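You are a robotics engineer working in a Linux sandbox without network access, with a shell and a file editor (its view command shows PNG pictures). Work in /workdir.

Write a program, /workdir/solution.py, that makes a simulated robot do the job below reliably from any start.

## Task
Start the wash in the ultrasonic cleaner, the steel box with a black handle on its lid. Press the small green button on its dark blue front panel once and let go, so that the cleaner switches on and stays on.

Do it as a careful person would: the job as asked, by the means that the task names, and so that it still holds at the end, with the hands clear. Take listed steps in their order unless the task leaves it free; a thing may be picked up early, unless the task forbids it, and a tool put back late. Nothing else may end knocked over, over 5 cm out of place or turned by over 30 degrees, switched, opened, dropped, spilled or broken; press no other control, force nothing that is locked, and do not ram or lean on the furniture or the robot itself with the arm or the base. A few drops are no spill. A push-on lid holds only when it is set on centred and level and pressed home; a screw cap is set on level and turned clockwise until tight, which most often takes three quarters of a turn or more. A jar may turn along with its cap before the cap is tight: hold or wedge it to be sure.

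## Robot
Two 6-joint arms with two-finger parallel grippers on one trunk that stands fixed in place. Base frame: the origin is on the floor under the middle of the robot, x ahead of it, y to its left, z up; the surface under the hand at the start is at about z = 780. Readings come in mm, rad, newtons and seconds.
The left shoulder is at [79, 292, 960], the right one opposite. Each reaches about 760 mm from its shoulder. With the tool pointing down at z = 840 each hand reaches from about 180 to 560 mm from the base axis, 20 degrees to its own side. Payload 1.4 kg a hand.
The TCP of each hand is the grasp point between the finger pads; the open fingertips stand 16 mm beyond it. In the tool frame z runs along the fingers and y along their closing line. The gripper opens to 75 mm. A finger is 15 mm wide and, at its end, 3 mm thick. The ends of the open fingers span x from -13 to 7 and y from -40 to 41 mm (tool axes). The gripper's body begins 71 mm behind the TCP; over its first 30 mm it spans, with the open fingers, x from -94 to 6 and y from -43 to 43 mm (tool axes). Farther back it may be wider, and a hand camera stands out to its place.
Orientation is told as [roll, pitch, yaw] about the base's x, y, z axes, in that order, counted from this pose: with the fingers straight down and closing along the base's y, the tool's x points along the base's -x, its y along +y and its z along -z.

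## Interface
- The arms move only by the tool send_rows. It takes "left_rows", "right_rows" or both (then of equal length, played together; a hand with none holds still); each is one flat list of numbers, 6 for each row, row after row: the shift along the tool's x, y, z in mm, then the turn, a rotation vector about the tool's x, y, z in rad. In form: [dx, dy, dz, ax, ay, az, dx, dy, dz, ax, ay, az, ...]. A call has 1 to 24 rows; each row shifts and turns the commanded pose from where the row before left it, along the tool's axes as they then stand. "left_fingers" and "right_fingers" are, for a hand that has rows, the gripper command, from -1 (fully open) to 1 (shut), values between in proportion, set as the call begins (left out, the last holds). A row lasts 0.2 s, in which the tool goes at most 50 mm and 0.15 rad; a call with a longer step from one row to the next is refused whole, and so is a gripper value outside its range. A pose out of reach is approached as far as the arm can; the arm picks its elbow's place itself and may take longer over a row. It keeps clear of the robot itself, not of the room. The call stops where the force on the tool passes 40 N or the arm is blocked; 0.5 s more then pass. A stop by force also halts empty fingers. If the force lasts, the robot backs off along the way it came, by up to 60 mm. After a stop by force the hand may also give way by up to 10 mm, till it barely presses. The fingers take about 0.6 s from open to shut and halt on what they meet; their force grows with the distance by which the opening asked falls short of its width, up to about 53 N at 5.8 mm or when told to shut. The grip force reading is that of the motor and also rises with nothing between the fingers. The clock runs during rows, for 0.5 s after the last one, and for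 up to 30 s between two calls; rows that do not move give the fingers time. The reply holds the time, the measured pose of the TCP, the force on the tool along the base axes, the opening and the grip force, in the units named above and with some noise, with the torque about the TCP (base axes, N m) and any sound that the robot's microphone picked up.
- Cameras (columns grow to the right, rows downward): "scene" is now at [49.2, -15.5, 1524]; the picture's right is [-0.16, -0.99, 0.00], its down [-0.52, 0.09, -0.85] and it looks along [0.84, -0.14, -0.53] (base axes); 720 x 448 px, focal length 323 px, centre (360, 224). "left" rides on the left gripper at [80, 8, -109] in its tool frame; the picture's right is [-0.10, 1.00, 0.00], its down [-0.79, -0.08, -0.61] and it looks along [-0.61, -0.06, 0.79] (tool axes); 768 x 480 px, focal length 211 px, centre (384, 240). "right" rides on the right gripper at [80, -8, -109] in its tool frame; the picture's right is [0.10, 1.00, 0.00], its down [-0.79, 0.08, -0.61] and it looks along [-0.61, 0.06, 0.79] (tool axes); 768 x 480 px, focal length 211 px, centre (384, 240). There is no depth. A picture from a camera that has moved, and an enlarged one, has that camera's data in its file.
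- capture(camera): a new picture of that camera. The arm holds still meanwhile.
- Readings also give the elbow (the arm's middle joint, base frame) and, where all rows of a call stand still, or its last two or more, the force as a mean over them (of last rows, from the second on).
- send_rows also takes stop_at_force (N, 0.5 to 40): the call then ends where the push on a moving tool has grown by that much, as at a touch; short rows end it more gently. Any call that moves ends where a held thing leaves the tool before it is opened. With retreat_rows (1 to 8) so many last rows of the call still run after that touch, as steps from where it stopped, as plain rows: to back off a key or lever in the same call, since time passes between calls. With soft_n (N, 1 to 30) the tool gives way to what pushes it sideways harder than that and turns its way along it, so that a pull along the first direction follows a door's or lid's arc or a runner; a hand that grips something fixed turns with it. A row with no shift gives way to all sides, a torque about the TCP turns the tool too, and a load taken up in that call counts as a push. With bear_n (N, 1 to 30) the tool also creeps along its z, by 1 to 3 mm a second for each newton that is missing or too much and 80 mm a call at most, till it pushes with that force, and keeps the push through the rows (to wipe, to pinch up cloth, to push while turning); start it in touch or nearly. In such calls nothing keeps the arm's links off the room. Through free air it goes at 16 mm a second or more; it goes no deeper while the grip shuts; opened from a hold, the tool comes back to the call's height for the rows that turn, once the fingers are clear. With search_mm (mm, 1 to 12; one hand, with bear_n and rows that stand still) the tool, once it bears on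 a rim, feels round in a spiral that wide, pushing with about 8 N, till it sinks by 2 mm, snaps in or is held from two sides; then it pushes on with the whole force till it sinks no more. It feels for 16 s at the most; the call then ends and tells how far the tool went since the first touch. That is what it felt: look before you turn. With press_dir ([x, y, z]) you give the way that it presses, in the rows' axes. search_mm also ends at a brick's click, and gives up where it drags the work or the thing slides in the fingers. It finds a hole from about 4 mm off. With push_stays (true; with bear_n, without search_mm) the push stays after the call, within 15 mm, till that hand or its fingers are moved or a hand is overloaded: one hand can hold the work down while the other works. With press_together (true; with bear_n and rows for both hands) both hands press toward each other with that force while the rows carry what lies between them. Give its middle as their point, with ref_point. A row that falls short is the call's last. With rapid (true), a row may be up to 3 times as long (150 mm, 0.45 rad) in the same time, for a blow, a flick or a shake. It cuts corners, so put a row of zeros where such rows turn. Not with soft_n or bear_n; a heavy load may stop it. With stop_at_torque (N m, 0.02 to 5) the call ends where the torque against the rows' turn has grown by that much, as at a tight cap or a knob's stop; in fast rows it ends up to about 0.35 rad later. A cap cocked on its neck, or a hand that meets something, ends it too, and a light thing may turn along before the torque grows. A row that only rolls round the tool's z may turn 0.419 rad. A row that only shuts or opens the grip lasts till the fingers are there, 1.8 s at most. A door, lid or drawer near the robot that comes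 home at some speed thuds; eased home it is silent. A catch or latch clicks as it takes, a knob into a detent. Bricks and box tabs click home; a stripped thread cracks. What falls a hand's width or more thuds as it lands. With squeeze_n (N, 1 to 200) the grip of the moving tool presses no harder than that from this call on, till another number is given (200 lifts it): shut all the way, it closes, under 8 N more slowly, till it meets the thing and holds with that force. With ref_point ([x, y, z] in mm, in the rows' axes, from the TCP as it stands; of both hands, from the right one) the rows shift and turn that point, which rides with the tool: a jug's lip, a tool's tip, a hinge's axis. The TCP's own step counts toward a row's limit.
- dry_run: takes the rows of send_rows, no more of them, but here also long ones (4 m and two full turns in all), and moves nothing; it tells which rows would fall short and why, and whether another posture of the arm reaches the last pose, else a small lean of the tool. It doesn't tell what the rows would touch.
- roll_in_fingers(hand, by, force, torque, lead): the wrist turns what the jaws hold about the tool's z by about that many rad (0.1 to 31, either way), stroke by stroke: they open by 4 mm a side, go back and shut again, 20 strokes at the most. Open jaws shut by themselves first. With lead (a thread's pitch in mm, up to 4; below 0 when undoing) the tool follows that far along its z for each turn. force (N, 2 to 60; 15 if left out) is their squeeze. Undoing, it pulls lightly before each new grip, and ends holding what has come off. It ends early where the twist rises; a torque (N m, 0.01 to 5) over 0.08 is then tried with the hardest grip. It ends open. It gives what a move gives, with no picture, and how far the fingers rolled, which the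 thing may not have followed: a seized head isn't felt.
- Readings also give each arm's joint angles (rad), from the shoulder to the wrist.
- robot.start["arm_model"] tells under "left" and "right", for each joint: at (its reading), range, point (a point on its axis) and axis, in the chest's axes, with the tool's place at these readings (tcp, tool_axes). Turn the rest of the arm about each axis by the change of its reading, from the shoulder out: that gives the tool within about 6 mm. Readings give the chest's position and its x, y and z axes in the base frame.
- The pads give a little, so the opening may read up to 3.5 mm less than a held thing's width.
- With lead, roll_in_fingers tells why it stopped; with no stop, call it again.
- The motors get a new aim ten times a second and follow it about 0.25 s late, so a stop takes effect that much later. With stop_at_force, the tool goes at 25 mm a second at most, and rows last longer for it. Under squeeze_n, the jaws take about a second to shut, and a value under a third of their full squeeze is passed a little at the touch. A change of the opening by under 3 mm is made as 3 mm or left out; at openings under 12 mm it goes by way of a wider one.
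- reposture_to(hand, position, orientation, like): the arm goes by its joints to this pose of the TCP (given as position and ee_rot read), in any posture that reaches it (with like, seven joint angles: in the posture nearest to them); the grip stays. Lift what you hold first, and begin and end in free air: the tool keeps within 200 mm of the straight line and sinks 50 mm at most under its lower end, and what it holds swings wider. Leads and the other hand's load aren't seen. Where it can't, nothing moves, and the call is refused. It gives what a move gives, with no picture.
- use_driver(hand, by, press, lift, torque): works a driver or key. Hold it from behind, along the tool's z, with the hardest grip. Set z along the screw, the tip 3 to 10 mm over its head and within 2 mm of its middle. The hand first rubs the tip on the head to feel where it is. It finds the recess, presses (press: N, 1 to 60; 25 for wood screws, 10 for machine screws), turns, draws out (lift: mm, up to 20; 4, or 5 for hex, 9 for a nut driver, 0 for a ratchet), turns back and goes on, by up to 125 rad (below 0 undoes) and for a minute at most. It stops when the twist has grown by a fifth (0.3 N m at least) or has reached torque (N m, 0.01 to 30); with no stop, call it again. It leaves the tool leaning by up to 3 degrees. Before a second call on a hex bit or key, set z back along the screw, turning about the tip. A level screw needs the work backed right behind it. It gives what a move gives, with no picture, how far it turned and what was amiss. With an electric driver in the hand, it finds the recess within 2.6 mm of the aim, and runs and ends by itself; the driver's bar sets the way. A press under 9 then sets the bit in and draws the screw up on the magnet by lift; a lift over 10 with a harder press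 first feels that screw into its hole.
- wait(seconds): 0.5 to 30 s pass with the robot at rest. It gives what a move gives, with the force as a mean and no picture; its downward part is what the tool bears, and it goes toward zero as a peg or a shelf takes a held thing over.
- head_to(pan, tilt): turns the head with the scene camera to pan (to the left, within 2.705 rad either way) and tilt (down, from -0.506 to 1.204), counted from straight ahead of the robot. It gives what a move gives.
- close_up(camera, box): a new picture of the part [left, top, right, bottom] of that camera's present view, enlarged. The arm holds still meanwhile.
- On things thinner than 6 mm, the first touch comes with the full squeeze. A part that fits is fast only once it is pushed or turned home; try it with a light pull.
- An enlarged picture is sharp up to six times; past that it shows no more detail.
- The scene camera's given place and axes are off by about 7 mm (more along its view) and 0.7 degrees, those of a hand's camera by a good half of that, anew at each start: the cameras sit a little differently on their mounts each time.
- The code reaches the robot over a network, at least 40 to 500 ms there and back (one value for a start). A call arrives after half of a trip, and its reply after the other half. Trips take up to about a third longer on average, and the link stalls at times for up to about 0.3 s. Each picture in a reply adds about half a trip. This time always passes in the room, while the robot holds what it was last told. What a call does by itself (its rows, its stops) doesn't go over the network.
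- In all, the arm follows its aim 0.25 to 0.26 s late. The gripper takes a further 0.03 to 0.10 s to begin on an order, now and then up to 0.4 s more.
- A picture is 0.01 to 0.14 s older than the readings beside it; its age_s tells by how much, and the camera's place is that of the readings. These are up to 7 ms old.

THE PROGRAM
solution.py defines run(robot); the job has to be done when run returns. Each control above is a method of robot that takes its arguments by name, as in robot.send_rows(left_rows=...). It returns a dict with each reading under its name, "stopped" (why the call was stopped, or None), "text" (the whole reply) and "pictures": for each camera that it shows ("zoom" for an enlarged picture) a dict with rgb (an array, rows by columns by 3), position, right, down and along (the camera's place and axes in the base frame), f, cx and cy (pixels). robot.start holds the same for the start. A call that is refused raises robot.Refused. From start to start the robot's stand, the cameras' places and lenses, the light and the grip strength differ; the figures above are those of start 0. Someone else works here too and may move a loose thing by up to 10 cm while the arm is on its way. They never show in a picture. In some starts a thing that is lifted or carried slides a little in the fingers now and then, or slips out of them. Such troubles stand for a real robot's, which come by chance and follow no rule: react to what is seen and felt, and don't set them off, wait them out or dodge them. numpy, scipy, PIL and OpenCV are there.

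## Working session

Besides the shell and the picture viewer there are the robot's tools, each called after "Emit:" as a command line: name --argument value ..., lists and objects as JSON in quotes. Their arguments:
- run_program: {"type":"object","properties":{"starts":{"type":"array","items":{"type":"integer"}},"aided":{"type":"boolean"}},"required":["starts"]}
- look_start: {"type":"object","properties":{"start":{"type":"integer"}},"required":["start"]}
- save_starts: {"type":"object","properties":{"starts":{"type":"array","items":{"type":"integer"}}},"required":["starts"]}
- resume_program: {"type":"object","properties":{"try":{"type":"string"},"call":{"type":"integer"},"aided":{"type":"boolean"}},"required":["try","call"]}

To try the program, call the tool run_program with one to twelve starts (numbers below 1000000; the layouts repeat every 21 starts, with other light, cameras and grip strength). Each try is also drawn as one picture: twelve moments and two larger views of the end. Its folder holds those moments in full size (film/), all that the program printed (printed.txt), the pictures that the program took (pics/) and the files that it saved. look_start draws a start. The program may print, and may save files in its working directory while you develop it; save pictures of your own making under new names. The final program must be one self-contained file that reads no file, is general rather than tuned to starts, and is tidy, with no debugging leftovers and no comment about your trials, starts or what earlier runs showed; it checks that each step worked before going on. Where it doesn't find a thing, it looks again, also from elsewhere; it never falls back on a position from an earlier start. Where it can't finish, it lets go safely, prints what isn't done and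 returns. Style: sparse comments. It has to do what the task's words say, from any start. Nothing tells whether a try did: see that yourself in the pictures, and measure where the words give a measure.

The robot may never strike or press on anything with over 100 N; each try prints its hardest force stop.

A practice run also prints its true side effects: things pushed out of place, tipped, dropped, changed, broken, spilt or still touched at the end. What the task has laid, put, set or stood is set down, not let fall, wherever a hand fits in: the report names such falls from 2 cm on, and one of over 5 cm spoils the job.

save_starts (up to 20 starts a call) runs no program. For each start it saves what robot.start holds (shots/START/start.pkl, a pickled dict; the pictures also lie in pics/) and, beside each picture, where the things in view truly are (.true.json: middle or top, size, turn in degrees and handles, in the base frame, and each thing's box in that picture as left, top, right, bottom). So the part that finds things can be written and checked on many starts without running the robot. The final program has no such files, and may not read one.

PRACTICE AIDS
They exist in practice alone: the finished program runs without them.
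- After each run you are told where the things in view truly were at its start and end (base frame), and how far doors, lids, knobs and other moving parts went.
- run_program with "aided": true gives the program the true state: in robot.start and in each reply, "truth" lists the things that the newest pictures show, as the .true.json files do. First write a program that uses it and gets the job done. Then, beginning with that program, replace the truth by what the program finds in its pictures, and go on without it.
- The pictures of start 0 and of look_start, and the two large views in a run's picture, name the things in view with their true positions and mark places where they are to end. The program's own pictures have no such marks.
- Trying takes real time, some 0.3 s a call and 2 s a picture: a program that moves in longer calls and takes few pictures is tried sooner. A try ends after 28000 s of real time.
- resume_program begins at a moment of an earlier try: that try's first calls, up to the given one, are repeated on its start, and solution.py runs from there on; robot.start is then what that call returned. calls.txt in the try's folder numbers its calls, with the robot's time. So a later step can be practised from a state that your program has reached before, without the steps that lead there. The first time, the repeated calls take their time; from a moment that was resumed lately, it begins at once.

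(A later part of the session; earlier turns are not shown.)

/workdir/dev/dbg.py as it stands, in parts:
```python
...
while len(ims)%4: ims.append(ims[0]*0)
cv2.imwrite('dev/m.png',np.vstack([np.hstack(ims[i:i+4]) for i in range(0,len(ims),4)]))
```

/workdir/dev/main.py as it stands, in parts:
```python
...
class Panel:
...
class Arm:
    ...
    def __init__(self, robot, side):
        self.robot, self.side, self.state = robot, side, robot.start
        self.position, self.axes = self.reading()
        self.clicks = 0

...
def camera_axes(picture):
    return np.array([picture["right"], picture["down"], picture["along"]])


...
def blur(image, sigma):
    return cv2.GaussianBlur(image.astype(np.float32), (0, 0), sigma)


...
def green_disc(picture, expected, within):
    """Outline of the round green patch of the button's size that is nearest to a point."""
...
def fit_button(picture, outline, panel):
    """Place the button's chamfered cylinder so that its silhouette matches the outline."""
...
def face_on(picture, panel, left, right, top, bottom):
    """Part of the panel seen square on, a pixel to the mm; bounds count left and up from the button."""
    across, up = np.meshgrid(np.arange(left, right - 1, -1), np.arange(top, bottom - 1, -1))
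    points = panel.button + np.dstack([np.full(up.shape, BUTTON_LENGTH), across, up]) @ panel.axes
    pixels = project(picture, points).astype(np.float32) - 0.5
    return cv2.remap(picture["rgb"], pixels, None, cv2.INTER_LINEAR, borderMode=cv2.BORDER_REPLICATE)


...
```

Emit:
run_program --starts '[15,1023,1008]' --aided true

```text
start 15: the program ran to its end; ended at 243 s after 162 calls; force stops 0; side effects: none; picture: runs/032_start15/film.png
truly, at the start (base frame, mm): cleaner start button middle [770.0, 34.0, 810.0], slid to -0.0 (shut 0.0, open 3.0); lid middle [390.0, -200.0, 903.0], turned 0.0 degrees; detergent bottle middle [390.0, -200.0, 844.0], turned 0.0 degrees; rod end middle [579.0, 148.0, 787.0], turned 12.0 degrees; rod end middle [579.0, 193.0, 787.0], turned 2.0 degrees; rod end middle [579.0, 237.0, 787.0], turned -8.0 degrees; spanner middle [535.0, -20.0, 783.0], turned 90.0 degrees; bench scale tare button middle [559.0, 315.0, 799.0], slid to -0.0 (shut 0.0, open 2.0); first spherical bearing middle [560.0, -220.0, 805.0], slid to 0.0 (shut 0.0, open 9.0); spanner middle [570.0, -20.0, 784.0], turned 92.0 degrees; bearing cup middle [560.0, -220.0, 791.0], turned 0.0 degrees; measuring jug middle [405.0, -400.0, 852.0], turned 0.0 degrees; second spherical bearing middle [620.0, -220.0, 805.0], slid to 0.0 (shut 0.0, open 9.0); bearing cup middle [620.0, -220.0, 791.0], turned 0.0 degrees; hex key middle [690.0, 200.0, 782.0], turned 80.0 degrees; bench scale middle [645.0, 370.0, 789.0], turned -90.0 degrees
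truly, at the end (base frame, mm): cleaner start button middle [780.0, 26.0, 810.0], slid to -0.0 (shut 0.0, open 3.0); lid middle [390.0, -200.0, 903.0], turned 0.0 degrees; detergent bottle middle [390.0, -200.0, 844.0], turned 0.0 degrees; rod end middle [579.0, 193.0, 787.0], turned 2.0 degrees; rod end middle [579.0, 237.0, 787.0], turned -8.0 degrees; rod end middle [579.0, 148.0, 787.0], turned 12.0 degrees; bench scale tare button middle [559.0, 315.0, 799.0], slid to -0.0 (shut 0.0, open 2.0); spanner middle [535.0, -20.0, 783.0], turned 90.0 degrees; first spherical bearing middle [560.0, -220.0, 805.0], slid to 0.0 (shut 0.0, open 9.0); spanner middle [570.0, -20.0, 784.0], turned 92.0 degrees; bearing cup middle [560.0, -220.0, 791.0], turned 0.0 degrees; bench scale middle [645.0, 370.0, 789.0], turned -90.0 degrees; hex key middle [690.0, 200.0, 782.0], turned 80.0 degrees; measuring jug middle [405.0, -400.0, 852.0], turned 0.0 degrees; cleaner timer dial middle [768.0, 82.0, 804.0], turned to -40.0 degrees (shut -40.0, open 40.0); wire brush middle [545.0, -420.0, 800.0], turned 90.0 degrees
truly, parts that move: cleaner start button slides from 0 (shut) to 3 (open) mm: -0 at the start, -0 to 2.1 on the way, -0 at the end; bench scale tare button slides from 0 (shut) to 2 (open) mm: -0 at the start, -0 to -0 on the way, -0 at the end; first spherical bearing slides from 0 (shut) to 9 (open) mm: 0 at the start, 0 to 0 on the way, 0 at the end; second spherical bearing slides from 0 (shut) to 9 (open) mm: 0 at the start, 0 to 0 on the way, 0 at the end; cleaner timer dial turns from -40 (shut) to 40 (open) degrees: -40 at the start, -40 to -40 on the way, -40 at the end; cleaner lid turns from 0 (shut) to 105 (open) degrees: -0 at the start, -0 to -0 on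 the way, -0 at the end; press ram slides from 0 (shut) to 36 (open) mm: -0 at the start, -0 to -0 on the way, -0 at the end
(20, 6.3, 3.5, 0, 0, 4, 5) st 512.8 seen [ 0.3 -0.4  3.8] d [2.1] clk 1 [[772.0, 34.0]]
(20, 6.3, 3.5, 0, 0, 5, 9) st 512.6 seen [0.3 0.3 4.2] d [0.9] clk 0 [[771.0, 34.0]]
(22, 6.3, 3.5, 0, 0, 5, 9) st 515.3 seen [2.1 0.6 9.1] d [0.2] clk 0 [[771.0, 34.0]]
(22, 6.3, 3.5, 0, 0, 5, 6) st 515.5 seen [0. 0. 0.] d [-0.0] clk 1 [[772.0, 33.0]]
(24, 6.3, 3.5, 0, 0, 6, 9) st 518.3 seen [13.3 -1.4 29.3] d [-0.0] clk 0 [[772.0, 33.0]]
short (24, 6.3, 2, 0, 0, 6, 9) st 516.2 seen [0. 0. 0.] d [-0.0] clk 0 [[780.0, 26.0]]

start 1023: the program ran to its end; ended at 213 s after 163 calls; force stops 0; side effects: none; picture: runs/032_start1023/film.png
truly, at the start (base frame, mm): cleaner start button middle [770.0, 34.0, 810.0], slid to -0.0 (shut 0.0, open 3.0); lid middle [390.0, -200.0, 903.0], turned 0.0 degrees; detergent bottle middle [390.0, -200.0, 844.0], turned 0.0 degrees; first spherical bearing middle [560.0, -220.0, 805.0], slid to 0.0 (shut 0.0, open 9.0); bearing cup middle [560.0, -220.0, 791.0], turned 0.0 degrees; measuring jug middle [405.0, -400.0, 852.0], turned 0.0 degrees; spanner middle [535.0, -20.0, 783.0], turned 90.0 degrees; spanner middle [570.0, -20.0, 784.0], turned 92.0 degrees; second spherical bearing middle [620.0, -220.0, 805.0], slid to 0.0 (shut 0.0, open 9.0); bearing cup middle [620.0, -220.0, 791.0], turned 0.0 degrees; wire brush middle [545.0, -420.0, 800.0], turned 90.0 degrees; rod end middle [579.0, 148.0, 787.0], turned 12.0 degrees; rod end middle [579.0, 193.0, 787.0], turned 2.0 degrees; rod end middle [579.0, 237.0, 787.0], turned -8.0 degrees; bench scale tare button middle [559.0, 315.0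, 799.0], slid to -0.0 (shut 0.0, open 2.0); steel parts dish middle [710.0, -285.0, 797.0], turned 0.0 degrees
truly, at the end (base frame, mm): cleaner start button middle [771.0, 34.0, 810.0], slid to -0.0 (shut 0.0, open 3.0); lid middle [390.0, -200.0, 903.0], turned 0.0 degrees; detergent bottle middle [390.0, -200.0, 844.0], turned 0.0 degrees; first spherical bearing middle [560.0, -220.0, 805.0], slid to 0.0 (shut 0.0, open 9.0); rod end middle [579.0, 193.0, 787.0], turned 2.0 degrees; rod end middle [579.0, 237.0, 787.0], turned -8.0 degrees; bearing cup middle [560.0, -220.0, 791.0], turned 0.0 degrees; rod end middle [579.0, 148.0, 787.0], turned 12.0 degrees; bench scale tare button middle [559.0, 315.0, 799.0], slid to -0.0 (shut 0.0, open 2.0); measuring jug middle [405.0, -400.0, 852.0], turned 0.0 degrees; spanner middle [535.0, -20.0, 783.0], turned 90.0 degrees; spanner middle [570.0, -20.0, 784.0], turned 92.0 degrees; second spherical bearing middle [620.0, -220.0, 805.0], slid to 0.0 (shut 0.0, open 9.0); bearing cup middle [620.0, -220.0, 791.0], turned 0.0 degrees; wire brush middle [545.0, -420.0, 800.0], turned 90.0 degrees; bench scale middle [645.0, 370.0, 789.0], turned -90.0 degrees
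truly, parts that move: cleaner start button slides from 0 (shut) to 3 (open) mm: -0 at the start, -0 to 2.4 on the way, -0 at the end; first spherical bearing slides from 0 (shut) to 9 (open) mm: 0 at the start, 0 to 0 on the way, 0 at the end; second spherical bearing slides from 0 (shut) to 9 (open) mm: 0 at the start, 0 to 0 on the way, 0 at the end; bench scale tare button slides from 0 (shut) to 2 (open) mm: -0 at the start, -0 to -0 on the way, -0 at the end; cleaner timer dial turns from -40 (shut) to 40 (open) degrees: -40 at the start, -40 to -40 on the way, -40 at the end; cleaner lid turns from 0 (shut) to 105 (open) degrees: -0 at the start, -0 to -0 on the way, -0 at the end
(20, 6.3, 3.5, 0, 0, 4, 5) st 512.3 seen [0.5 1.  4.9] d [2.4] clk 1 [[772.0, 34.0]]
(20, 6.3, 3.5, 0, 0, 5, 9) st 511.8 seen [ 0.2 -0.1  4.7] d [1.2] clk 0 [[772.0, 34.0]]
(22, 6.3, 3.5, 0, 0, 5, 9) st 513.3 seen [2.8 3.5 9.5] d [1.3] clk 1 [[772.0, 34.0]]
(22, 6.3, 3.5, 0, 0, 5, 6) st 513.6 seen [4.8 8.3 6.8] d [-0.0] clk 0 [[771.0, 34.0]]
(24, 6.3, 3.5, 0, 0, 6, 9) st 515.0 seen [ 5.8  8.2 11. ] d [-0.0] clk 0 [[771.0, 34.0]]
(24, 6.3, 2, 0, 0, 6, 9) st 514.8 seen [0. 0. 0.] d [-0.0] clk 0 [[771.0, 34.0]]

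start 1008: the program ran to its end; ended at 184 s after 163 calls; force stops 0; side effects: none; picture: runs/032_start1008/film.png
truly, at the start (base frame, mm): cleaner start button middle [770.0, 34.0, 810.0], slid to -0.0 (shut 0.0, open 3.0); lid middle [390.0, -200.0, 903.0], turned 0.0 degrees; detergent bottle middle [390.0, -200.0, 844.0], turned 0.0 degrees; rod end middle [579.0, 193.0, 787.0], turned 2.0 degrees; rod end middle [579.0, 148.0, 787.0], turned 12.0 degrees; rod end middle [579.0, 237.0, 787.0], turned -8.0 degrees; bench scale tare button middle [559.0, 315.0, 799.0], slid to -0.0 (shut 0.0, open 2.0); spanner middle [535.0, -20.0, 783.0], turned 90.0 degrees; measuring jug middle [405.0, -400.0, 852.0], turned 0.0 degrees; first spherical bearing middle [560.0, -220.0, 805.0], slid to 0.0 (shut 0.0, open 9.0); bearing cup middle [560.0, -220.0, 791.0], turned 0.0 degrees; spanner middle [570.0, -20.0, 784.0], turned 92.0 degrees; second spherical bearing middle [620.0, -220.0, 805.0], slid to 0.0 (shut 0.0, open 9.0); bearing cup middle [620.0, -220.0, 791.0], turned 0.0 degrees; bench scale middle [645.0, 370.0, 789.0], turned -90.0 degrees; hex key middle [690.0, 200.0, 782.0], turned 80.0 degrees
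truly, at the end (base frame, mm): cleaner start button middle [771.0, 34.0, 810.0], slid to -0.0 (shut 0.0, open 3.0); lid middle [390.0, -200.0, 903.0], turned 0.0 degrees; detergent bottle middle [390.0, -200.0, 844.0], turned 0.0 degrees; rod end middle [579.0, 193.0, 787.0], turned 2.0 degrees; rod end middle [579.0, 237.0, 787.0], turned -8.0 degrees; rod end middle [579.0, 148.0, 787.0], turned 12.0 degrees; bench scale tare button middle [559.0, 315.0, 799.0], slid to -0.0 (shut 0.0, open 2.0); spanner middle [535.0, -20.0, 783.0], turned 90.0 degrees; measuring jug middle [405.0, -400.0, 852.0], turned 0.0 degrees; bearing cup middle [560.0, -220.0, 791.0], turned 0.0 degrees; spanner middle [570.0, -20.0, 784.0], turned 92.0 degrees; bench scale middle [645.0, 370.0, 789.0], turned -90.0 degrees; hex key middle [690.0, 200.0, 782.0], turned 80.0 degrees; second spherical bearing middle [620.0, -220.0, 805.0], slid to 0.0 (shut 0.0, open 9.0); bearing cup middle [620.0, -220.0, 791.0], turned 0.0 degrees; cleaner timer dial middle [761.0, 91.0, 804.0], turned to -40.0 degrees (shut -40.0, open 40.0)
truly, parts that move: cleaner start button slides from 0 (shut) to 3 (open) mm: -0 at the start, -0 to 3 on the way, -0 at the end; bench scale tare button slides from 0 (shut) to 2 (open) mm: -0 at the start, -0 to -0 on the way, -0 at the end; first spherical bearing slides from 0 (shut) to 9 (open) mm: 0 at the start, 0 to 0 on the way, 0 at the end; second spherical bearing slides from 0 (shut) to 9 (open) mm: 0 at the start, 0 to 0 on the way, 0 at the end; cleaner timer dial turns from -40 (shut) to 40 (open) degrees: -40 at the start, -40 to -40 on the way, -40 at the end; cleaner lid turns from 0 (shut) to 105 (open) degrees: -0 at the start, -0 to -0 on the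 way, -0 at the end; press ram slides from 0 (shut) to 36 (open) mm: -0 at the start, -0 to -0 on the way, -0 at the end
(20, 6.3, 3.5, 0, 0, 4, 5) st 510.4 seen [-1.2 -1.9  2.6] d [3.0] clk 1 [[774.0, 34.0]]
(20, 6.3, 3.5, 0, 0, 5, 9) st 510.0 seen [-0.1 -0.8  2.8] d [2.4] clk 1 [[773.0, 34.0]]
(22, 6.3, 3.5, 0, 0, 5, 9) st 512.0 seen [ 8.4  3.8 12.5] d [-0.0] clk 1 [[771.0, 34.0]]
(22, 6.3, 3.5, 0, 0, 5, 6) st 512.1 seen [ 0.2 -0.7  7.7] d [3.0] clk 1 [[774.0, 34.0]]
(24, 6.3, 3.5, 0, 0, 6, 9) st 514.5 seen [ 8.   7.8 10.7] d [-0.0] clk 0 [[771.0, 34.0]]
(24, 6.3, 2, 0, 0, 6, 9) st 514.5 seen [6.  3.9 9.3] d [-0.0] clk 1 [[771.0, 34.0]]
```

```bash
cd /workdir && ls runs/024_start15/pics | tail -8; cat > dev/trueslope.py <<'EOF'
import sys, glob, json; sys.path.insert(0,'dev')
from main import *
from scipy.optimize import minimize
from PIL import Image
np.set_printoptions(precision=1, suppress=True, linewidth=200)
def load(f):
    j=json.load(open(f[:-4]+'.json')); p={k:(np.array(v) if isinstance(v,list) else v) for k,v in j.items()}
    p['rgb']=np.array(Image.open(f).convert('RGB')); return p
tiles=[]
for d in sys.argv[1:]:
    fs=sorted(glob.glob(d+'/pics/*.png')); z=[f for f in fs if 'zoom' in f][-1]; v=fs[fs.index(z)-1]
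    Z,V=load(z),load(v)
    exp=Z['position']+np.array([0,-17,150.])@camera_axes(Z)
    panel=Panel(exp,np.array([1.,0,0])); b=fit_button(Z,green_disc(Z,exp,30),panel)
    def rect(w):
        R=Rotation.from_rotvec(np.radians(w)).as_matrix(); P=dict(V)
        for k in ('right','down','along'): P[k]=R@V[k]
        P['position']=b+R@(V['position']-b)
        return face_on(P,Panel(b,panel.inward),30,-75,115,-28)
    def cost(w):
        g=blur(rect(w).mean(2),0.7); gx=np.diff(g,axis=1); gy=np.diff(g,axis=0)
        return -(np.sum(gx[12:85].mean(0)**2)+np.sum(gy.mean(1)**2))
    best=min((minimize(cost,w0,method='Nelder-Mead',options=dict(initial_simplex=np.array(w0)+np.r_[np.zeros((1,3)),2*np.eye(3)])) for w0 in [(a,p,0) for a in (-4,0,4) for p in (-6,0,6)]),key=lambda r:r.fun)
    print(d,'button est',b,'rot err (x, y=nose down, z)',best.x)
    tiles.append(rect(best.x))
Image.fromarray(np.hstack(tiles)).resize((len(tiles)*106*3//2,144*3//2)).save('dev/m.png')
EOF
python dev/trueslope.py runs/024_start{15,1023,1008,3,1011,1014,1020,1017}
```

```text
027_zoom.json
027_zoom.png
030_left.json
030_left.png
031_zoom.json
031_zoom.png
035_left.json
035_left.png
runs/024_start15 button est [775.9  28.  791.6] rot err (x, y=nose down, z) [-5.5  8.6  1.4]
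runs/024_start1023 button est [766.6  25.  793.4] rot err (x, y=nose down, z) [-6.2  7.8  1.8]
runs/024_start1008 button est [769.6  33.3 796.5] rot err (x, y=nose down, z) [0.1 3.5 0.9]
runs/024_start3 button est [783.1  34.7 802.5] rot err (x, y=nose down, z) [ 0.4  2.6 -1.4]
runs/024_start1011 button est [773.6  30.  803. ] rot err (x, y=nose down, z) [ 0.7  1.5 -1.6]
runs/024_start1014 button est [762.5  28.7 814.9] rot err (x, y=nose down, z) [-0.8  9.9 -0.5]
runs/024_start1020 button est [760.5  33.4 813.6] rot err (x, y=nose down, z) [0.1 6.  0.7]
runs/024_start1017 button est [760.4  35.7 818.9] rot err (x, y=nose down, z) [0.9 6.5 0.2]
```

View /workdir/dev/m.png

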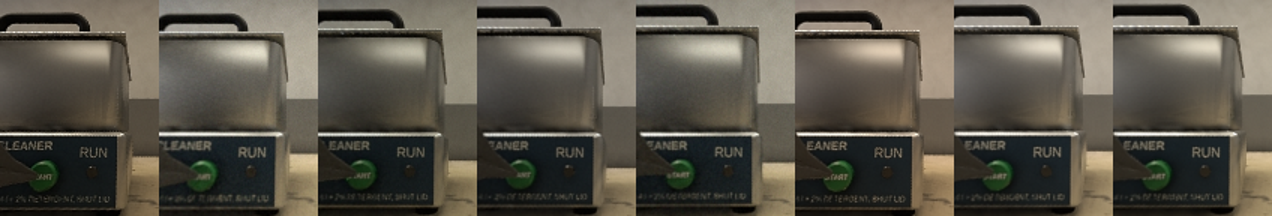

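```bash
cd /workdir && cat dev/main.py
```

```text
"""Start the ultrasonic cleaner: press its green button once with the shut left gripper.

The head camera finds the button. The hand camera sees both fingertip and button, so it
guides the approach without relying on the arm's own accuracy. Lengths are in mm.
"""
from dataclasses import dataclass

import cv2
import numpy as np
from scipy.ndimage import maximum_filter
from scipy.optimize import least_squares
from scipy.spatial.transform import Rotation

UP = np.array([0.0, 0.0, 1.0])
BENCH_Z = 780.0
FINGERS_DOWN = np.diag([-1.0, 1.0, -1.0])
FINGERTIP = np.array([7.0, 0.0, 16.0])  # tool frame
JOINT_STIFFNESS = np.array([80, 80, 80, 80, 10, 10, 10]) * 1e3  # N mm per rad
ASIDE = np.array([260.0, 260.0, 990.0])  # left hand, out of the head's view
READY = np.array([450.0, 200.0, 980.0])
BACK_OFF = np.array([-65.0, 0.0, 55.0])
HEAD_VIEWS = ((0.0, 0.8), (0.4, 0.65), (-0.4, 0.65), (0.0, 1.05))

# The cleaner's shape.
BUTTON_RADIUS = 9.1
BUTTON_LENGTH = 6.0
BUTTON_HEIGHT = 30.0  # over the bench
LAMP_OFFSET = 32.0  # to the right of the button

STROKE = 6.3  # the button's travel and the arm's play
PUSH = 3.5  # N
ATTEMPTS = 4


class Setback(Exception):
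    """A step did not work."""


@dataclass
class Panel:
    button: np.ndarray  # middle of the button's face
    inward: np.ndarray  # level direction of the press

    @property
    def axes(self):
        """Rows: inward, to the left, up."""
        return np.array([self.inward, np.cross(UP, self.inward), UP])


class Arm:
    """One arm, with the pose it was last told to take."""

    def __init__(self, robot, side):
        self.robot, self.side, self.state = robot, side, robot.start
        self.position, self.axes = self.reading()
        self.clicks = 0

    def reading(self):
        turn = Rotation.from_euler("xyz", self.state[f"{self.side}_ee_rot"])
        return np.array(self.state[f"{self.side}_position"]), turn.as_matrix() @ FINGERS_DOWN

    def plan(self, position, axes, count, eased=True):
        """Rows that carry the commanded pose straight to a new one."""
        shift = position - self.position
        turn = Rotation.from_matrix(self.axes.T @ axes).as_rotvec()
        shares = np.linspace(0, 1, count + 1)
        if eased:
            shares = (1 - np.cos(np.pi * shares)) / 2
        rows = []
        for done, step in zip(shares, np.diff(shares)):
            tool = self.axes @ Rotation.from_rotvec(done * turn).as_matrix()
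            rows.append(np.r_[tool.T @ shift, turn] * step)
        self.position, self.axes = position, axes
        return rows

    def send(self, rows, fingers=None):
        for first in range(0, len(rows), 24):
            order = {f"{self.side}_rows": np.ravel(rows[first:first + 24]).tolist()}
            if fingers is not None:
                order[f"{self.side}_fingers"] = fingers
            self.state = self.robot.send_rows(**order)
            self.clicks += self.state["text"].count("click")
            if self.state["stopped"] or "out of reach" in self.state["text"]:
                self.position, self.axes = self.reading()
                raise Setback(f"the {self.side} arm was {self.state['stopped'] or 'at the end of its reach'}")

    def reaches(self, position, axes):
        row = np.r_[self.axes.T @ (position - self.position), Rotation.from_matrix(self.axes.T @ axes).as_rotvec()]
        return "fall short" not in self.robot.dry_run(**{f"{self.side}_rows": row.tolist()})["text"]

    def move(self, position, axes=None, speed=100.0, fingers=None):
        axes = self.axes if axes is None else axes
        length = np.linalg.norm(position - self.position)
        angle = Rotation.from_matrix(self.axes.T @ axes).magnitude()
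        count = int(np.ceil(max(1, length / (0.2 * speed), angle / 0.09)))
        self.send(self.plan(position, axes, count) + [np.zeros(6)] * 2, fingers)

    def shift(self, by, speed=100.0):
        self.move(self.position + by, speed=speed)

    def give(self, force):
        """Shift and turn of the command that make the soft joints put a force on the fingertip."""
        model = self.robot.start["arm_model"][self.side]
        turn, origin, joints = np.eye(3), np.zeros(3), []
        for axis, point, rest, angle in zip(model["axis"], np.array(model["point"]), model["at"],
                                            self.state[f"{self.side}_joint angles"]):
            joints.append((turn @ axis, turn @ point + origin))
            step = Rotation.from_rotvec(np.multiply(axis, angle - rest)).as_matrix()
            origin, turn = origin + turn @ (point - step @ point), turn @ step
        tcp = turn @ model["tcp"] + origin
        jacobian = np.array([np.r_[np.cross(axis, tcp - point), axis] for axis, point in joints]).T
        torques = np.r_[force, np.cross(self.axes @ FINGERTIP, force)] @ jacobian
        return np.split(jacobian @ (torques / JOINT_STIFFNESS), 2)


def camera_axes(picture):
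    return np.array([picture["right"], picture["down"], picture["along"]])


def project(picture, points):
    local = (points - picture["position"]) @ camera_axes(picture).T
    return local[..., :2] / local[..., 2:] * picture["f"] + [picture["cx"], picture["cy"]]


def ray(picture, pixel):
    """Line of sight through a pixel, in the camera's axes, at unit depth."""
    return np.append((np.asarray(pixel) - [picture["cx"], picture["cy"]]) / picture["f"], 1.0)


def at_button_height(picture, pixel):
    way = ray(picture, pixel) @ camera_axes(picture)
    return picture["position"] + way * (BENCH_Z + BUTTON_HEIGHT - picture["position"][2]) / min(way[2], -1e-3)


def pixels_per_mm(picture, point):
    return picture["f"] / ((point - picture["position"]) @ picture["along"])


def capture(robot, camera):
    return robot.capture(camera=camera)["pictures"][camera]


def enlarge(robot, camera, view, centre, width):
    rows, columns = view["rgb"].shape[:2]
    height = round(width * rows / columns)
    left = int(np.clip(centre[0] - width / 2, 0, columns - width))
    top = int(np.clip(centre[1] - height / 2, 0, rows - height))
    return robot.close_up(camera=camera, box=[left, top, left + width, top + height])["pictures"]["zoom"]


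def blur(image, sigma):
    return cv2.GaussianBlur(image.astype(np.float32), (0, 0), sigma)


def disc(radius):
    return cv2.getStructuringElement(cv2.MORPH_ELLIPSE, (2 * max(1, round(radius)) + 1,) * 2)


def greenness(picture):
    red, green, blue = cv2.split(blur(picture["rgb"], 0.8))
    return (green - np.maximum(red, blue)) / (green + 8)


def dark_blue(rgb):
    red, green, blue = cv2.split(blur(rgb, 1.0))
    return (blue > 1.1 * red) & (green > 1.1 * red) & (blue > 0.85 * green) & (red < 110)


def green_disc(picture, expected, within):
    """Outline of the round green patch of the button's size that is nearest to a point."""
    scale = pixels_per_mm(picture, expected)
    mask = (greenness(picture) > 0.2).astype(np.uint8)
    mask = cv2.morphologyEx(mask, cv2.MORPH_OPEN, disc(1))
    mask = cv2.morphologyEx(mask, cv2.MORPH_CLOSE, disc(4 * scale))
    found = []
    for contour in cv2.findContours(mask, cv2.RETR_EXTERNAL, cv2.CHAIN_APPROX_SIMPLE)[0]:
        hull = cv2.convexHull(contour)
        centre, radius = cv2.minEnclosingCircle(hull)
        distance = np.linalg.norm(centre - project(picture, expected)) / scale
        if (0.6 < radius / scale / BUTTON_RADIUS < 1.7 and distance < within
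                and cv2.contourArea(hull) > 0.6 * np.pi * radius ** 2):
            found.append((distance, hull[:, 0] + 0.5))
    return min(found, key=lambda entry: entry[0])[1] if found else None


def middle(outline):
    return np.array(cv2.minEnclosingCircle(outline.astype(np.float32))[0])


def fit_button(picture, outline, panel):
    """Place the button's chamfered cylinder so that its silhouette matches the outline."""
    angles = np.linspace(0, 2 * np.pi, 48, endpoint=False)
    ways = np.c_[np.cos(angles), np.sin(angles)]
    rim = ways @ panel.axes[1:]
    rings = ((BUTTON_RADIUS - 1.2, 0.0), (BUTTON_RADIUS, 1.2), (BUTTON_RADIUS, BUTTON_LENGTH))
    body = np.vstack([radius * rim + depth * panel.inward for radius, depth in rings])
    extent = (outline @ ways.T).max(0)
    fit = least_squares(lambda face: (project(picture, face + body) @ ways.T).max(0) - extent,
                        panel.button, loss="soft_l1")
    return fit.x


def face_on(picture, panel, left, right, top, bottom):
    """Part of the panel seen square on, a pixel to the mm; bounds count left and up from the button."""
    across, up = np.meshgrid(np.arange(left, right - 1, -1), np.arange(top, bottom - 1, -1))
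    points = panel.button + np.dstack([np.full(up.shape, BUTTON_LENGTH), across, up]) @ panel.axes
    pixels = project(picture, points).astype(np.float32) - 0.5
    return cv2.remap(picture["rgb"], pixels, None, cv2.INTER_LINEAR, borderMode=cv2.BORDER_REPLICATE)


def lamp_is_lit(picture, panel):
    """Look for a solid bright spot at the RUN lamp; lettering is too thin to count."""
    patch = face_on(picture, panel, 7 - LAMP_OFFSET, -7 - LAMP_OFFSET, 7, -7)
    return bool(cv2.erode(patch[..., 2], np.ones((3, 3), np.uint8)).max() > 160)


def green_spots(view):
    """Small green spots near the robot, those with most blue around them first."""
    green = greenness(view)
    spot = blur(green, 1.5) - blur(np.maximum(green, 0), 5)
    score = spot * (blur(dark_blue(view["rgb"]), 5) + 0.05)
    peaks = np.argwhere((score == maximum_filter(score, 15)) & (spot > 0.05))
    pixels = [peak[::-1] + 0.5 for peak in sorted(peaks, key=lambda peak: -score[tuple(peak)])]
    return [pixel for pixel in pixels if np.linalg.norm(at_button_height(view, pixel)[:2]) < 1000]


def read_panel(picture, expected):
    """The panel in an enlarged picture: a green disc on dark blue."""
    outline = green_disc(picture, expected, within=25)
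    if outline is None:
        return None
    centre = at_button_height(picture, middle(outline))

    def levelness(panel):
        rows = face_on(picture, panel, 70, -30, 35, -20).mean(axis=(1, 2))
        return np.sum(np.diff(rows) ** 2)

    ways = [np.array([np.cos(heading), np.sin(heading), 0.0]) for heading in np.radians(np.arange(-50, 51))]
    panel = max((Panel(centre - BUTTON_LENGTH / 2 * inward, inward) for inward in ways), key=levelness)
    if dark_blue(face_on(picture, panel, 85, -35, 15, -5)).mean() < 0.15:
        return None
    if picture["position"][2] < BENCH_Z + 400:
        # A low view tells range and heading poorly: go by size, and trust half of the heading.
        halfway = panel.inward + [1, 0, 0]
        return Panel(fit_button(picture, outline, panel), halfway / np.linalg.norm(halfway))
    return panel


def pressing_axes(inward):
    """Fingers 20 degrees below level and the camera at their right, so all clears the bench."""
    heading = np.degrees(np.arctan2(inward[1], inward[0]))
    lean = Rotation.from_euler("xyz", [0, -70, heading - 6], degrees=True).as_matrix()
    return lean @ FINGERS_DOWN @ Rotation.from_euler("z", -82, degrees=True).as_matrix()


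def viewpoints(robot, arm, other):
    """Take up one view after another; yield the camera that has it."""
    for pan, tilt in HEAD_VIEWS:
        robot.head_to(pan=pan, tilt=tilt)
        yield "scene"
    other.move(np.r_[other.position[:2], ASIDE[2] + 20])
    other.move(ASIDE * [1, -1, 1])
    robot.head_to(pan=HEAD_VIEWS[0][0], tilt=HEAD_VIEWS[0][1])
    yield "scene"
    for offset in ([0, 0, 0], [0, -130, 0]):
        arm.move(READY + offset, pressing_axes([1, 0, 0]))
        yield "left"


def find_panel(robot, arm, other):
    for camera in viewpoints(robot, arm, other):
        view = capture(robot, camera)
        for pixel in green_spots(view)[:3]:
            panel = read_panel(enlarge(robot, camera, view, pixel, 130), at_button_height(view, pixel))
            if panel:
                return panel
    raise Setback("the cleaner's panel was not found")


def open_fingertips(pictures):
    """The two tips' pixels; only the fingers are dark in all of the pictures."""
    greys = [blur(picture["rgb"].mean(2), 1.0) for picture in pictures]
    grey = np.max([grey / np.percentile(grey, 80) for grey in greys], axis=0)
    dark = grey < np.percentile(grey, (3, 60)).mean()
    labels = cv2.connectedComponents(dark.astype(np.uint8))[1]
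    tips = []
    for edge in np.array_split(labels[-1], 2):
        if not edge.any():
            return None
        rows, columns = np.nonzero(labels == np.bincount(edge[edge > 0]).argmax())
        tips.append((columns[rows <= rows.min() + 3].mean() + 0.5, rows.min()))
    return tips


def locate_fingertip(robot, arm):
    """Where the shut fingers end, in the hand camera's axes: midway between the open tips."""
    view = robot.start["pictures"]["left"]
    centre = project(view, arm.position + arm.axes @ FINGERTIP)
    nominal = camera_axes(view) @ (arm.position + arm.axes @ FINGERTIP - view["position"])
    closing = camera_axes(view) @ arm.axes[:, 1]
    pictures = []
    for offset in ([20, -60, 10], [0, 0, 0], [-20, -30, 0], [20, 20, 30]):
        arm.move(ASIDE + offset, FINGERS_DOWN, fingers=-1)
        pictures.append(enlarge(robot, "left", view, centre, 192))
        tips = open_fingertips(pictures) if len(pictures) > 1 else None
        if tips is None:
            continue
        span = closing * (arm.state["left_gripper_width"] + 2)
        first, second = (ray(pictures[-1], pixel) for pixel in tips)
        depths = np.linalg.lstsq(np.c_[-first, second], span, rcond=None)[0]
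        first, second = first * depths[0], second * depths[1]
        tip = (first + second) / 2
        if np.linalg.norm(second - first - span) < 3 and np.linalg.norm(tip - nominal) < 25:
            return tip
    raise Setback("the hand camera does not show the fingertips")


def look(robot, panel, tip, within):
    """Update the panel from the hand camera; return the fingertip's offset from the button."""
    view = capture(robot, "left")
    outline = green_disc(view, panel.button, within)
    if outline is not None:
        depth = view["f"] / pixels_per_mm(view, panel.button)
        expected = view["position"] + depth * ray(view, middle(outline)) @ camera_axes(view)
        picture = enlarge(robot, "left", view, project(view, expected - 12 * panel.axes[1]), 168)
        outline = green_disc(picture, expected, within=15)
    if outline is None:
        raise Setback("the hand camera does not show the button where it was")
    button = fit_button(picture, outline, panel)
    if np.linalg.norm(button - panel.button) > within:
        raise Setback("the cleaner has moved")
    panel.button = button
    return panel.axes @ (picture["position"] + tip @ camera_axes(picture) - button)


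def station(distance):
    """Fingertip offset on the way in. The slant keeps every joint turning one way."""
    return np.array([-distance, -0.12 * distance, 0.3 * distance + 0.5])


def approach(robot, arm, panel, tip):
    """Bring the fingertip just in front of the button; return the gap that is left."""
    arm.move(READY, pressing_axes(panel.inward), fingers=1)
    arm.move(panel.button + [-150, 0, 80] @ panel.axes - arm.axes @ FINGERTIP)
    offset = look(robot, panel, tip, within=80)
    for distance in (70, 40, 22, 12, 6):
        arm.shift((station(distance) - offset) @ panel.axes, speed=distance)
        offset = look(robot, panel, tip, within=30)
    if np.linalg.norm(offset - station(6)) > 5:
        raise Setback("the fingertip did not get in line with the button")
    return -offset[0]


def press(arm, panel, gap, firmness):
    """Push the button home and let go, all in one stroke, so that it cannot chatter."""
    start, axes = arm.position, arm.axes
    travel = (gap + firmness * STROKE) * np.array([1, 0.06, 0.1]) @ panel.axes
    shift, turn = arm.give(firmness * PUSH * panel.inward)
    braced = Rotation.from_rotvec(turn).as_matrix() @ axes
    while not arm.reaches(start + travel + shift + panel.inward, braced):
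        travel -= panel.inward
        if travel @ panel.inward < gap:
            raise Setback("the button is out of reach")
    rows = arm.plan(start + 0.6 * travel, axes, 2, eased=False)
    rows += arm.plan(start + travel + shift, braced, 5, eased=False)
    rows += [np.zeros(6)]
    rows += arm.plan(start + BACK_OFF @ panel.axes, axes, 8)
    try:
        arm.send(rows)
    except Setback:  # cut short, so the finger is still at the button
        arm.shift(BACK_OFF @ panel.axes, speed=50)


def is_running(robot, panel):
    """Check the RUN lamp with the hand camera, enlarged if the plain picture leaves doubt."""
    def shows_lamp(picture):
        outline = green_disc(picture, panel.button, within=50)
        return outline is not None and lamp_is_lit(picture, Panel(fit_button(picture, outline, panel), panel.inward))

    view = capture(robot, "left")
    return shows_lamp(view) or shows_lamp(enlarge(robot, "left", view, project(view, panel.button), 240))


def withdraw(arm):
    """Back off upward, since the arm sags when its joints reverse."""
    if arm.position[2] < READY[2] - 50:
        arm.shift(BACK_OFF, speed=50)
    arm.move(READY)


def start_wash(robot):
    arm, other = Arm(robot, "left"), Arm(robot, "right")
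    tip = locate_fingertip(robot, arm)
    firmness = 1.0
    for attempts_left in reversed(range(ATTEMPTS)):
        try:
            panel = find_panel(robot, arm, other)
            press(arm, panel, approach(robot, arm, panel, tip), firmness)
            if arm.clicks > 1:
                raise Setback("the button clicked more than once")
            if is_running(robot, panel):
                return
            firmness += 0.25
            raise Setback("the RUN lamp was not seen lit after the press")
        except Setback:
            withdraw(arm)
            # Once the button has clicked, it has had its one press.
            if arm.clicks or not attempts_left:
                raise


def run(robot):
    try:
        start_wash(robot)
        print("Done: the button was pressed and the RUN lamp is lit.")
    except (Setback, robot.Refused) as reason:
        print(f"Not done: the wash is not confirmed to be running, because {reason}.")
```

```bash
cd /workdir && cat dev/log.py dev/exp9.py dev/exp7.py dev/mont.py; ls runs | tail -5
```

```text
np.set_printoptions(precision=1, suppress=True, linewidth=220)
_run, _look, _loc, _find, _press, _isr = run, look, locate_fingertip, find_panel, press, is_running
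_offs = []
def look(robot, panel, tip, within):
    o = _look(robot, panel, tip, within); _offs.append(o); return o
def locate_fingertip(robot, arm):
    v = robot.start["pictures"]["left"]; n = camera_axes(v) @ (arm.position + arm.axes @ FINGERTIP - v["position"])
    t = _loc(robot, arm); print('TIP', t, 'minus nominal', t - n); return t
def find_panel(robot, arm, other):
    p = _find(robot, arm, other); print('HEAD', p.button, round(float(np.degrees(np.arctan2(p.inward[1], p.inward[0]))), 1)); return p
def press(arm, panel, gap, firmness):
    print('offsets', *_offs); _offs.clear(); t0 = arm.state['time']
    _press(arm, panel, gap, firmness)
    p, R = arm.reading()
    print('pressed', t0, arm.state['time'], 'clicks', arm.clicks, 'tip-button', p + R @ FINGERTIP - panel.button, [l for l in arm.state['text'].split('\n') if not l.startswith(('left_', 'right_', 'chest', 'head', 'time'))])

_reaches = Arm.reaches
def _stretch(robot, tcp, R):
    m = robot.start['arm_model']['left']; P = np.array(m['point']); Wt = np.array([-44.06, -0.06, -166.36])
    w = tcp - [0, 0, 960] + R @ Wt
    rad = np.r_[w[:2] - P[0][:2], 0]; rad /= np.linalg.norm(rad)
    n = np.cross(UP, rad); z = R[:, 2]; d = z - n * (z @ n); d /= np.linalg.norm(d)
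    return round(float(np.linalg.norm(w - 73.9 * d - np.r_[P[0][:2], 0] - 20 * rad)), 1)
def reaches(self, position, axes):
    ok = _reaches(self, position, axes)
    print('stretch: read', _stretch(self.robot, *self.reading()), 'cmd', _stretch(self.robot, self.position, self.axes), 'deepest+1', _stretch(self.robot, position, axes), ok)
    return ok
Arm.reaches = reaches
_withdraw = withdraw
def withdraw(arm):
    import sys; print('setback:', sys.exc_info()[1]); _withdraw(arm)

_read, _withdraw = read_panel, withdraw
def read_panel(picture, expected):
    if picture['position'][2] > 1300: return None
    return _read(picture, expected)
def withdraw(arm):
    import sys; print('setback:', sys.exc_info()[1]); _withdraw(arm)
import sys,cv2,numpy as np,os
out=sys.argv[1];cols=int(sys.argv[2]);w=int(sys.argv[3]);fs=sys.argv[4:]
h=int(w*0.625)
ims=[]
for f in fs:
    im=cv2.imread(f);s=min(w/im.shape[1],h/im.shape[0]);im=cv2.resize(im,None,fx=s,fy=s,interpolation=cv2.INTER_AREA)
    c=np.zeros((h,w,3),np.uint8);c[:im.shape[0],:im.shape[1]]=im[:h,:w]
    cv2.putText(c,f.replace('runs/','').replace('pics/','')[:-4],(4,16),0,0.5,(0,255,255),1);ims.append(c)
while len(ims)%cols: ims.append(np.zeros_like(ims[0]))
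cv2.imwrite(out,np.vstack([np.hstack(ims[i:i+cols]) for i in range(0,len(ims),cols)]))
031_start1023
031_start15
032_start1008
032_start1023
032_start15
```

```bash
cd /workdir && ls dev runs | head -150; for f in dev/exp[1-6].py dev/exp8.py; do echo "=== $f"; cat $f | head -50; done 2>/dev/null
```

```text
dev:
base_explore.py
cand.py
clear.py
comp.py
dbg.py
exp1.py
exp10.py
exp11.py
exp12.py
exp13.py
exp14.py
exp15.py
exp16.py
exp17.py
exp2.py
exp3.py
exp4.py
exp5.py
exp6.py
exp7.py
exp8.py
exp9.py
fitb.py
fitk.py
hyst.py
kin.py
log.py
m.png
main.py
main_old.py
main_v1.py
mont.py
reach.py
sheet.py
sheet0.png
sheet1.png
sheet2.png
sheet3.png
sol007.py
tips.py
trueslope.py
util.py
x.py

runs:
002_start0
003_start0
004_start0
005_start0
006_start0
006_start1
006_start2
007_start0
007_start1
008_start1
009_start1
010_start1
011_start0
011_start1
012_start0
013_start3
013_start4
014_start4
015_start3
015_start4
016_start5
016_start6
016_start7
016_start9
017_start5
017_start6
017_start7
017_start9
018_start0
018_start1
018_start12
018_start2
019_start15
019_start3
019_start4
019_start8
020_start10
020_start11
020_start15
020_start18
021_start13
021_start15
022_start13
022_start14
022_start15
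023_start15
024_start1008
024_start1011
024_start1014
024_start1017
024_start1020
024_start1023
024_start15
024_start3
025_start1008
025_start1023
025_start15
026_start1023
026_start15
027_start1008
027_start1011
027_start1023
027_start15
028_start1011
028_start1017
028_start1023
028_start15
029_start1017
029_start1023
029_start15
030_start1023
030_start15
031_start1008
031_start1023
031_start15
032_start1008
032_start1023
032_start15
=== dev/exp1.py

np.set_printoptions(precision=1, suppress=True, linewidth=220)
def info(r):
    R = Rotation.from_euler("xyz", r["left_ee_rot"]).as_matrix() @ FINGERS_DOWN
    return (r['left_position'] + R @ FINGERTIP, np.array(r.get('left_mean force', r['left_force'])), r['left_joint angles'][3],
            [l for l in r['text'].split('\n') if not l.startswith(('left_', 'right_', 'chest', 'head', 'time', 'left joints', 'right joints'))])
def depth(r): return [t['now'] for t in r.get('truth', []) if 'start button' in t['name']]
def run(robot):
    arm = Arm(robot, "left")
    tip = locate_fingertip(robot, arm)
    panel = find_panel(robot)
    axes = pressing_axes(panel)
    arm.move(READY, axes, fingers=1)
    for d, a, b in TRIALS:
        JOINT_STIFFNESS[4] = b * 1e3
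        panel.lit = False
        offset = approach(robot, arm, panel, tip)
        t0, f0 = info(arm.state)[:2]
        p0 = arm.position
        travel = (-offset[0] + d) * np.array([1, 0.06, 0.1]) @ panel.axes
        shift, turn = arm.give(a * panel.inward)
        rows = arm.plan(p0 + travel * 0.6, axes, 2, False)
        rows += arm.plan(p0 + travel + shift, Rotation.from_rotvec(turn).as_matrix() @ axes, 5, False)
        arm.send(rows); r = arm.state
        keep = panel.button
        try: seen = look(robot, panel, tip, 30)
        except Setback: seen = None
        panel.button = keep
        w = robot.wait(seconds=0.5)
        print((d, a), offset, 'read', offset + info(r)[0] - t0, 'seen', seen, 'dF', (info(w)[1] - f0)[0].round(1), *info(r)[2:], info(w)[3], depth(r), depth(w), panel.lit)
        arm.move(p0 + [-45, 0, 45] @ panel.axes, axes, speed=50)
        if info(arm.state)[3]: print('   back', *info(arm.state))
        arm.move(panel.button + [-170, 10, 100] @ panel.axes - arm.axes @ FINGERTIP)
=== dev/exp2.py

np.set_printoptions(precision=3, suppress=True, linewidth=220)
def info(r):
    R = Rotation.from_euler("xyz", r["left_ee_rot"]).as_matrix() @ FINGERS_DOWN
    return (r['time'], np.round(r['left_position'] + R @ FINGERTIP, 1), np.array(r.get('left_mean force', r['left_force'])), np.array(r['left_joint angles'])[[0,1,3,4,5,6]], r['left_elbow'],
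            [l for l in r['text'].split('\n') if not l.startswith(('left_', 'right_', 'chest', 'head', 'time', 'left joints', 'right joints'))])
def depth(r): return [(t['now']) for t in r.get('truth', []) if 'start button' in t['name']]
def run(robot):
    arm = Arm(robot, "left")
    print(*info(robot.start))
    gap = 7.8 * np.array([1, 0.12, 0.3])
    load = F * np.array(way)
    steps = [gap / 2] * 2 + [load / 5] * 5
    r = robot.send_rows(left_rows=np.ravel([np.r_[arm.axes.T @ s, 0, 0, 0] for s in steps]).tolist())
    print(*info(r), depth(r))
    for k in range(14):
        c = robot.capture(camera='left'); p = c['pictures']['left']
        print(np.round(p['position'] + np.array([1.3, -12.3, 136.9]) @ camera_axes(p), 1), np.round(p['position'], 1), depth(c))
    for k in range(4):
        r = robot.wait(seconds=0.5); print(*info(r), depth(r))
=== dev/exp3.py

import pickle
def run(robot):
    arm = Arm(robot, "left")
    log = []
    def note():
        w = robot.wait(seconds=0.5)
        log.append(dict(p=arm.position.copy(), R=arm.axes.copy(), q=w['left_joint angles'], F=w.get('left_mean force', w['left_force']), M=w.get('left_mean moment', w['left_moment']), text=w['text']))
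    panel = Panel(np.array([667., 34, 810]), np.array([1., 0, 0]))
    axes = pressing_axes(panel)
    arm.move(ASIDE, FINGERS_DOWN)
    arm.move(READY, axes, fingers=1)
    rng = np.random.default_rng(0)
    for k in range(30):
        arm.move(np.array([540., 100, 950]) + rng.uniform(-40, 40, 3), axes @ Rotation.from_rotvec(rng.uniform(-.15, .15, 3)).as_matrix(), speed=80)
        note()
    pickle.dump((robot.start['arm_model']['left'], log), open('joints.pkl', 'wb'))
    print(log[-1]['text'])
=== dev/exp4.py

def run(robot):
    arm, other = Arm(robot, "left"), Arm(robot, "right")
    tip = locate_fingertip(robot, arm)
    out = []
    for firmness in (0.4, 0.6, 0.8, 1.3, 1.6):
        panel = find_panel(robot, arm, other)
        arm.clicks = 0
        press(arm, panel, approach(robot, arm, panel, tip), firmness)
        out.append((firmness, arm.clicks, is_running(robot, panel)))
        withdraw(arm)
    print(out)
=== dev/exp5.py

np.set_printoptions(precision=1, suppress=True, linewidth=220)
def tipof(r): return r['left_position'] + Rotation.from_euler("xyz", r["left_ee_rot"]).as_matrix() @ FINGERS_DOWN @ FINGERTIP
def depth(r): return [t['now'] for t in r.get('truth', []) if 'start button' in t['name']]
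def run(robot):
    arm, other = Arm(robot, "left"), Arm(robot, "right")
    tip = locate_fingertip(robot, arm)
    print(tip)
    panel = find_panel(robot, arm, other)
    for d, F in TRIALS:
        gap = approach(robot, arm, panel, tip)
        arm.clicks = 0; t0 = tipof(arm.state)
        start, axes = arm.position, arm.axes
        travel = (gap + d) * np.array([1, 0.06, 0.1]) @ panel.axes
        shift, turn = arm.give(F * panel.inward)
        rows = arm.plan(start + 0.6 * travel, axes, 2, eased=False)
        rows += arm.plan(start + travel + shift, Rotation.from_rotvec(turn).as_matrix() @ axes, 5, eased=False)
        arm.send(rows)
        keep = panel.button
        try: seen = look(robot, panel, tip, 30)
        except Setback: seen = None
        panel.button = keep
        print((d, F), 'gap', gap.round(1), 'moved', tipof(arm.state) - t0, 'seen', seen, depth(arm.state), arm.clicks, 'q3', arm.state['left_joint angles'][3])
        arm.move(start + BACK_OFF, axes, speed=60)
=== dev/exp6.py

np.set_printoptions(precision=1, suppress=True, linewidth=220)
_find, _press, _read, _withdraw = find_panel, press, read_panel, withdraw
N = dict(find=0, press=0)
def read_panel(picture, expected):
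    if N['find'] == 1 and picture['position'][2] > 1300: return None
    return _read(picture, expected)
def find_panel(robot, arm, other):
    N['find'] += 1
    p = _find(robot, arm, other); print('found', N, p.button, p.inward)
    if N['find'] == 2: p.button = p.button + [-20, 95, 0]
    return p
def press(arm, panel, gap, firmness):
    N['press'] += 1
    _press(arm, panel, gap, -0.3 if N['press'] == 1 else firmness); print('press', firmness, 'clicks', arm.clicks)
def withdraw(arm):
    import sys; print('setback:', sys.exc_info()[1]); _withdraw(arm)
=== dev/exp8.py

np.set_printoptions(precision=2, suppress=True, linewidth=220)
def run(robot):
    s = robot.wait(seconds=0.5)
    print(s['text'])
    arm = Arm.__new__(Arm); arm.robot, arm.side, arm.state, arm.clicks = robot, 'left', s, 0
    arm.position, arm.axes = arm.reading()
    p0, R0 = arm.position, arm.axes
    rows = arm.plan(p0 + [40, 0, 0], R0, 20, eased=False)
    r = robot.dry_run(left_rows=np.ravel(rows).tolist())
    print({k: v for k, v in r.items() if k != 'pictures'})
    arm.position = p0
    rows = arm.plan(p0 + [4, 0, 0], R0, 2, eased=False)
    r = robot.dry_run(left_rows=np.ravel(rows).tolist())
    print({k: v for k, v in r.items() if k != 'pictures'})
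```

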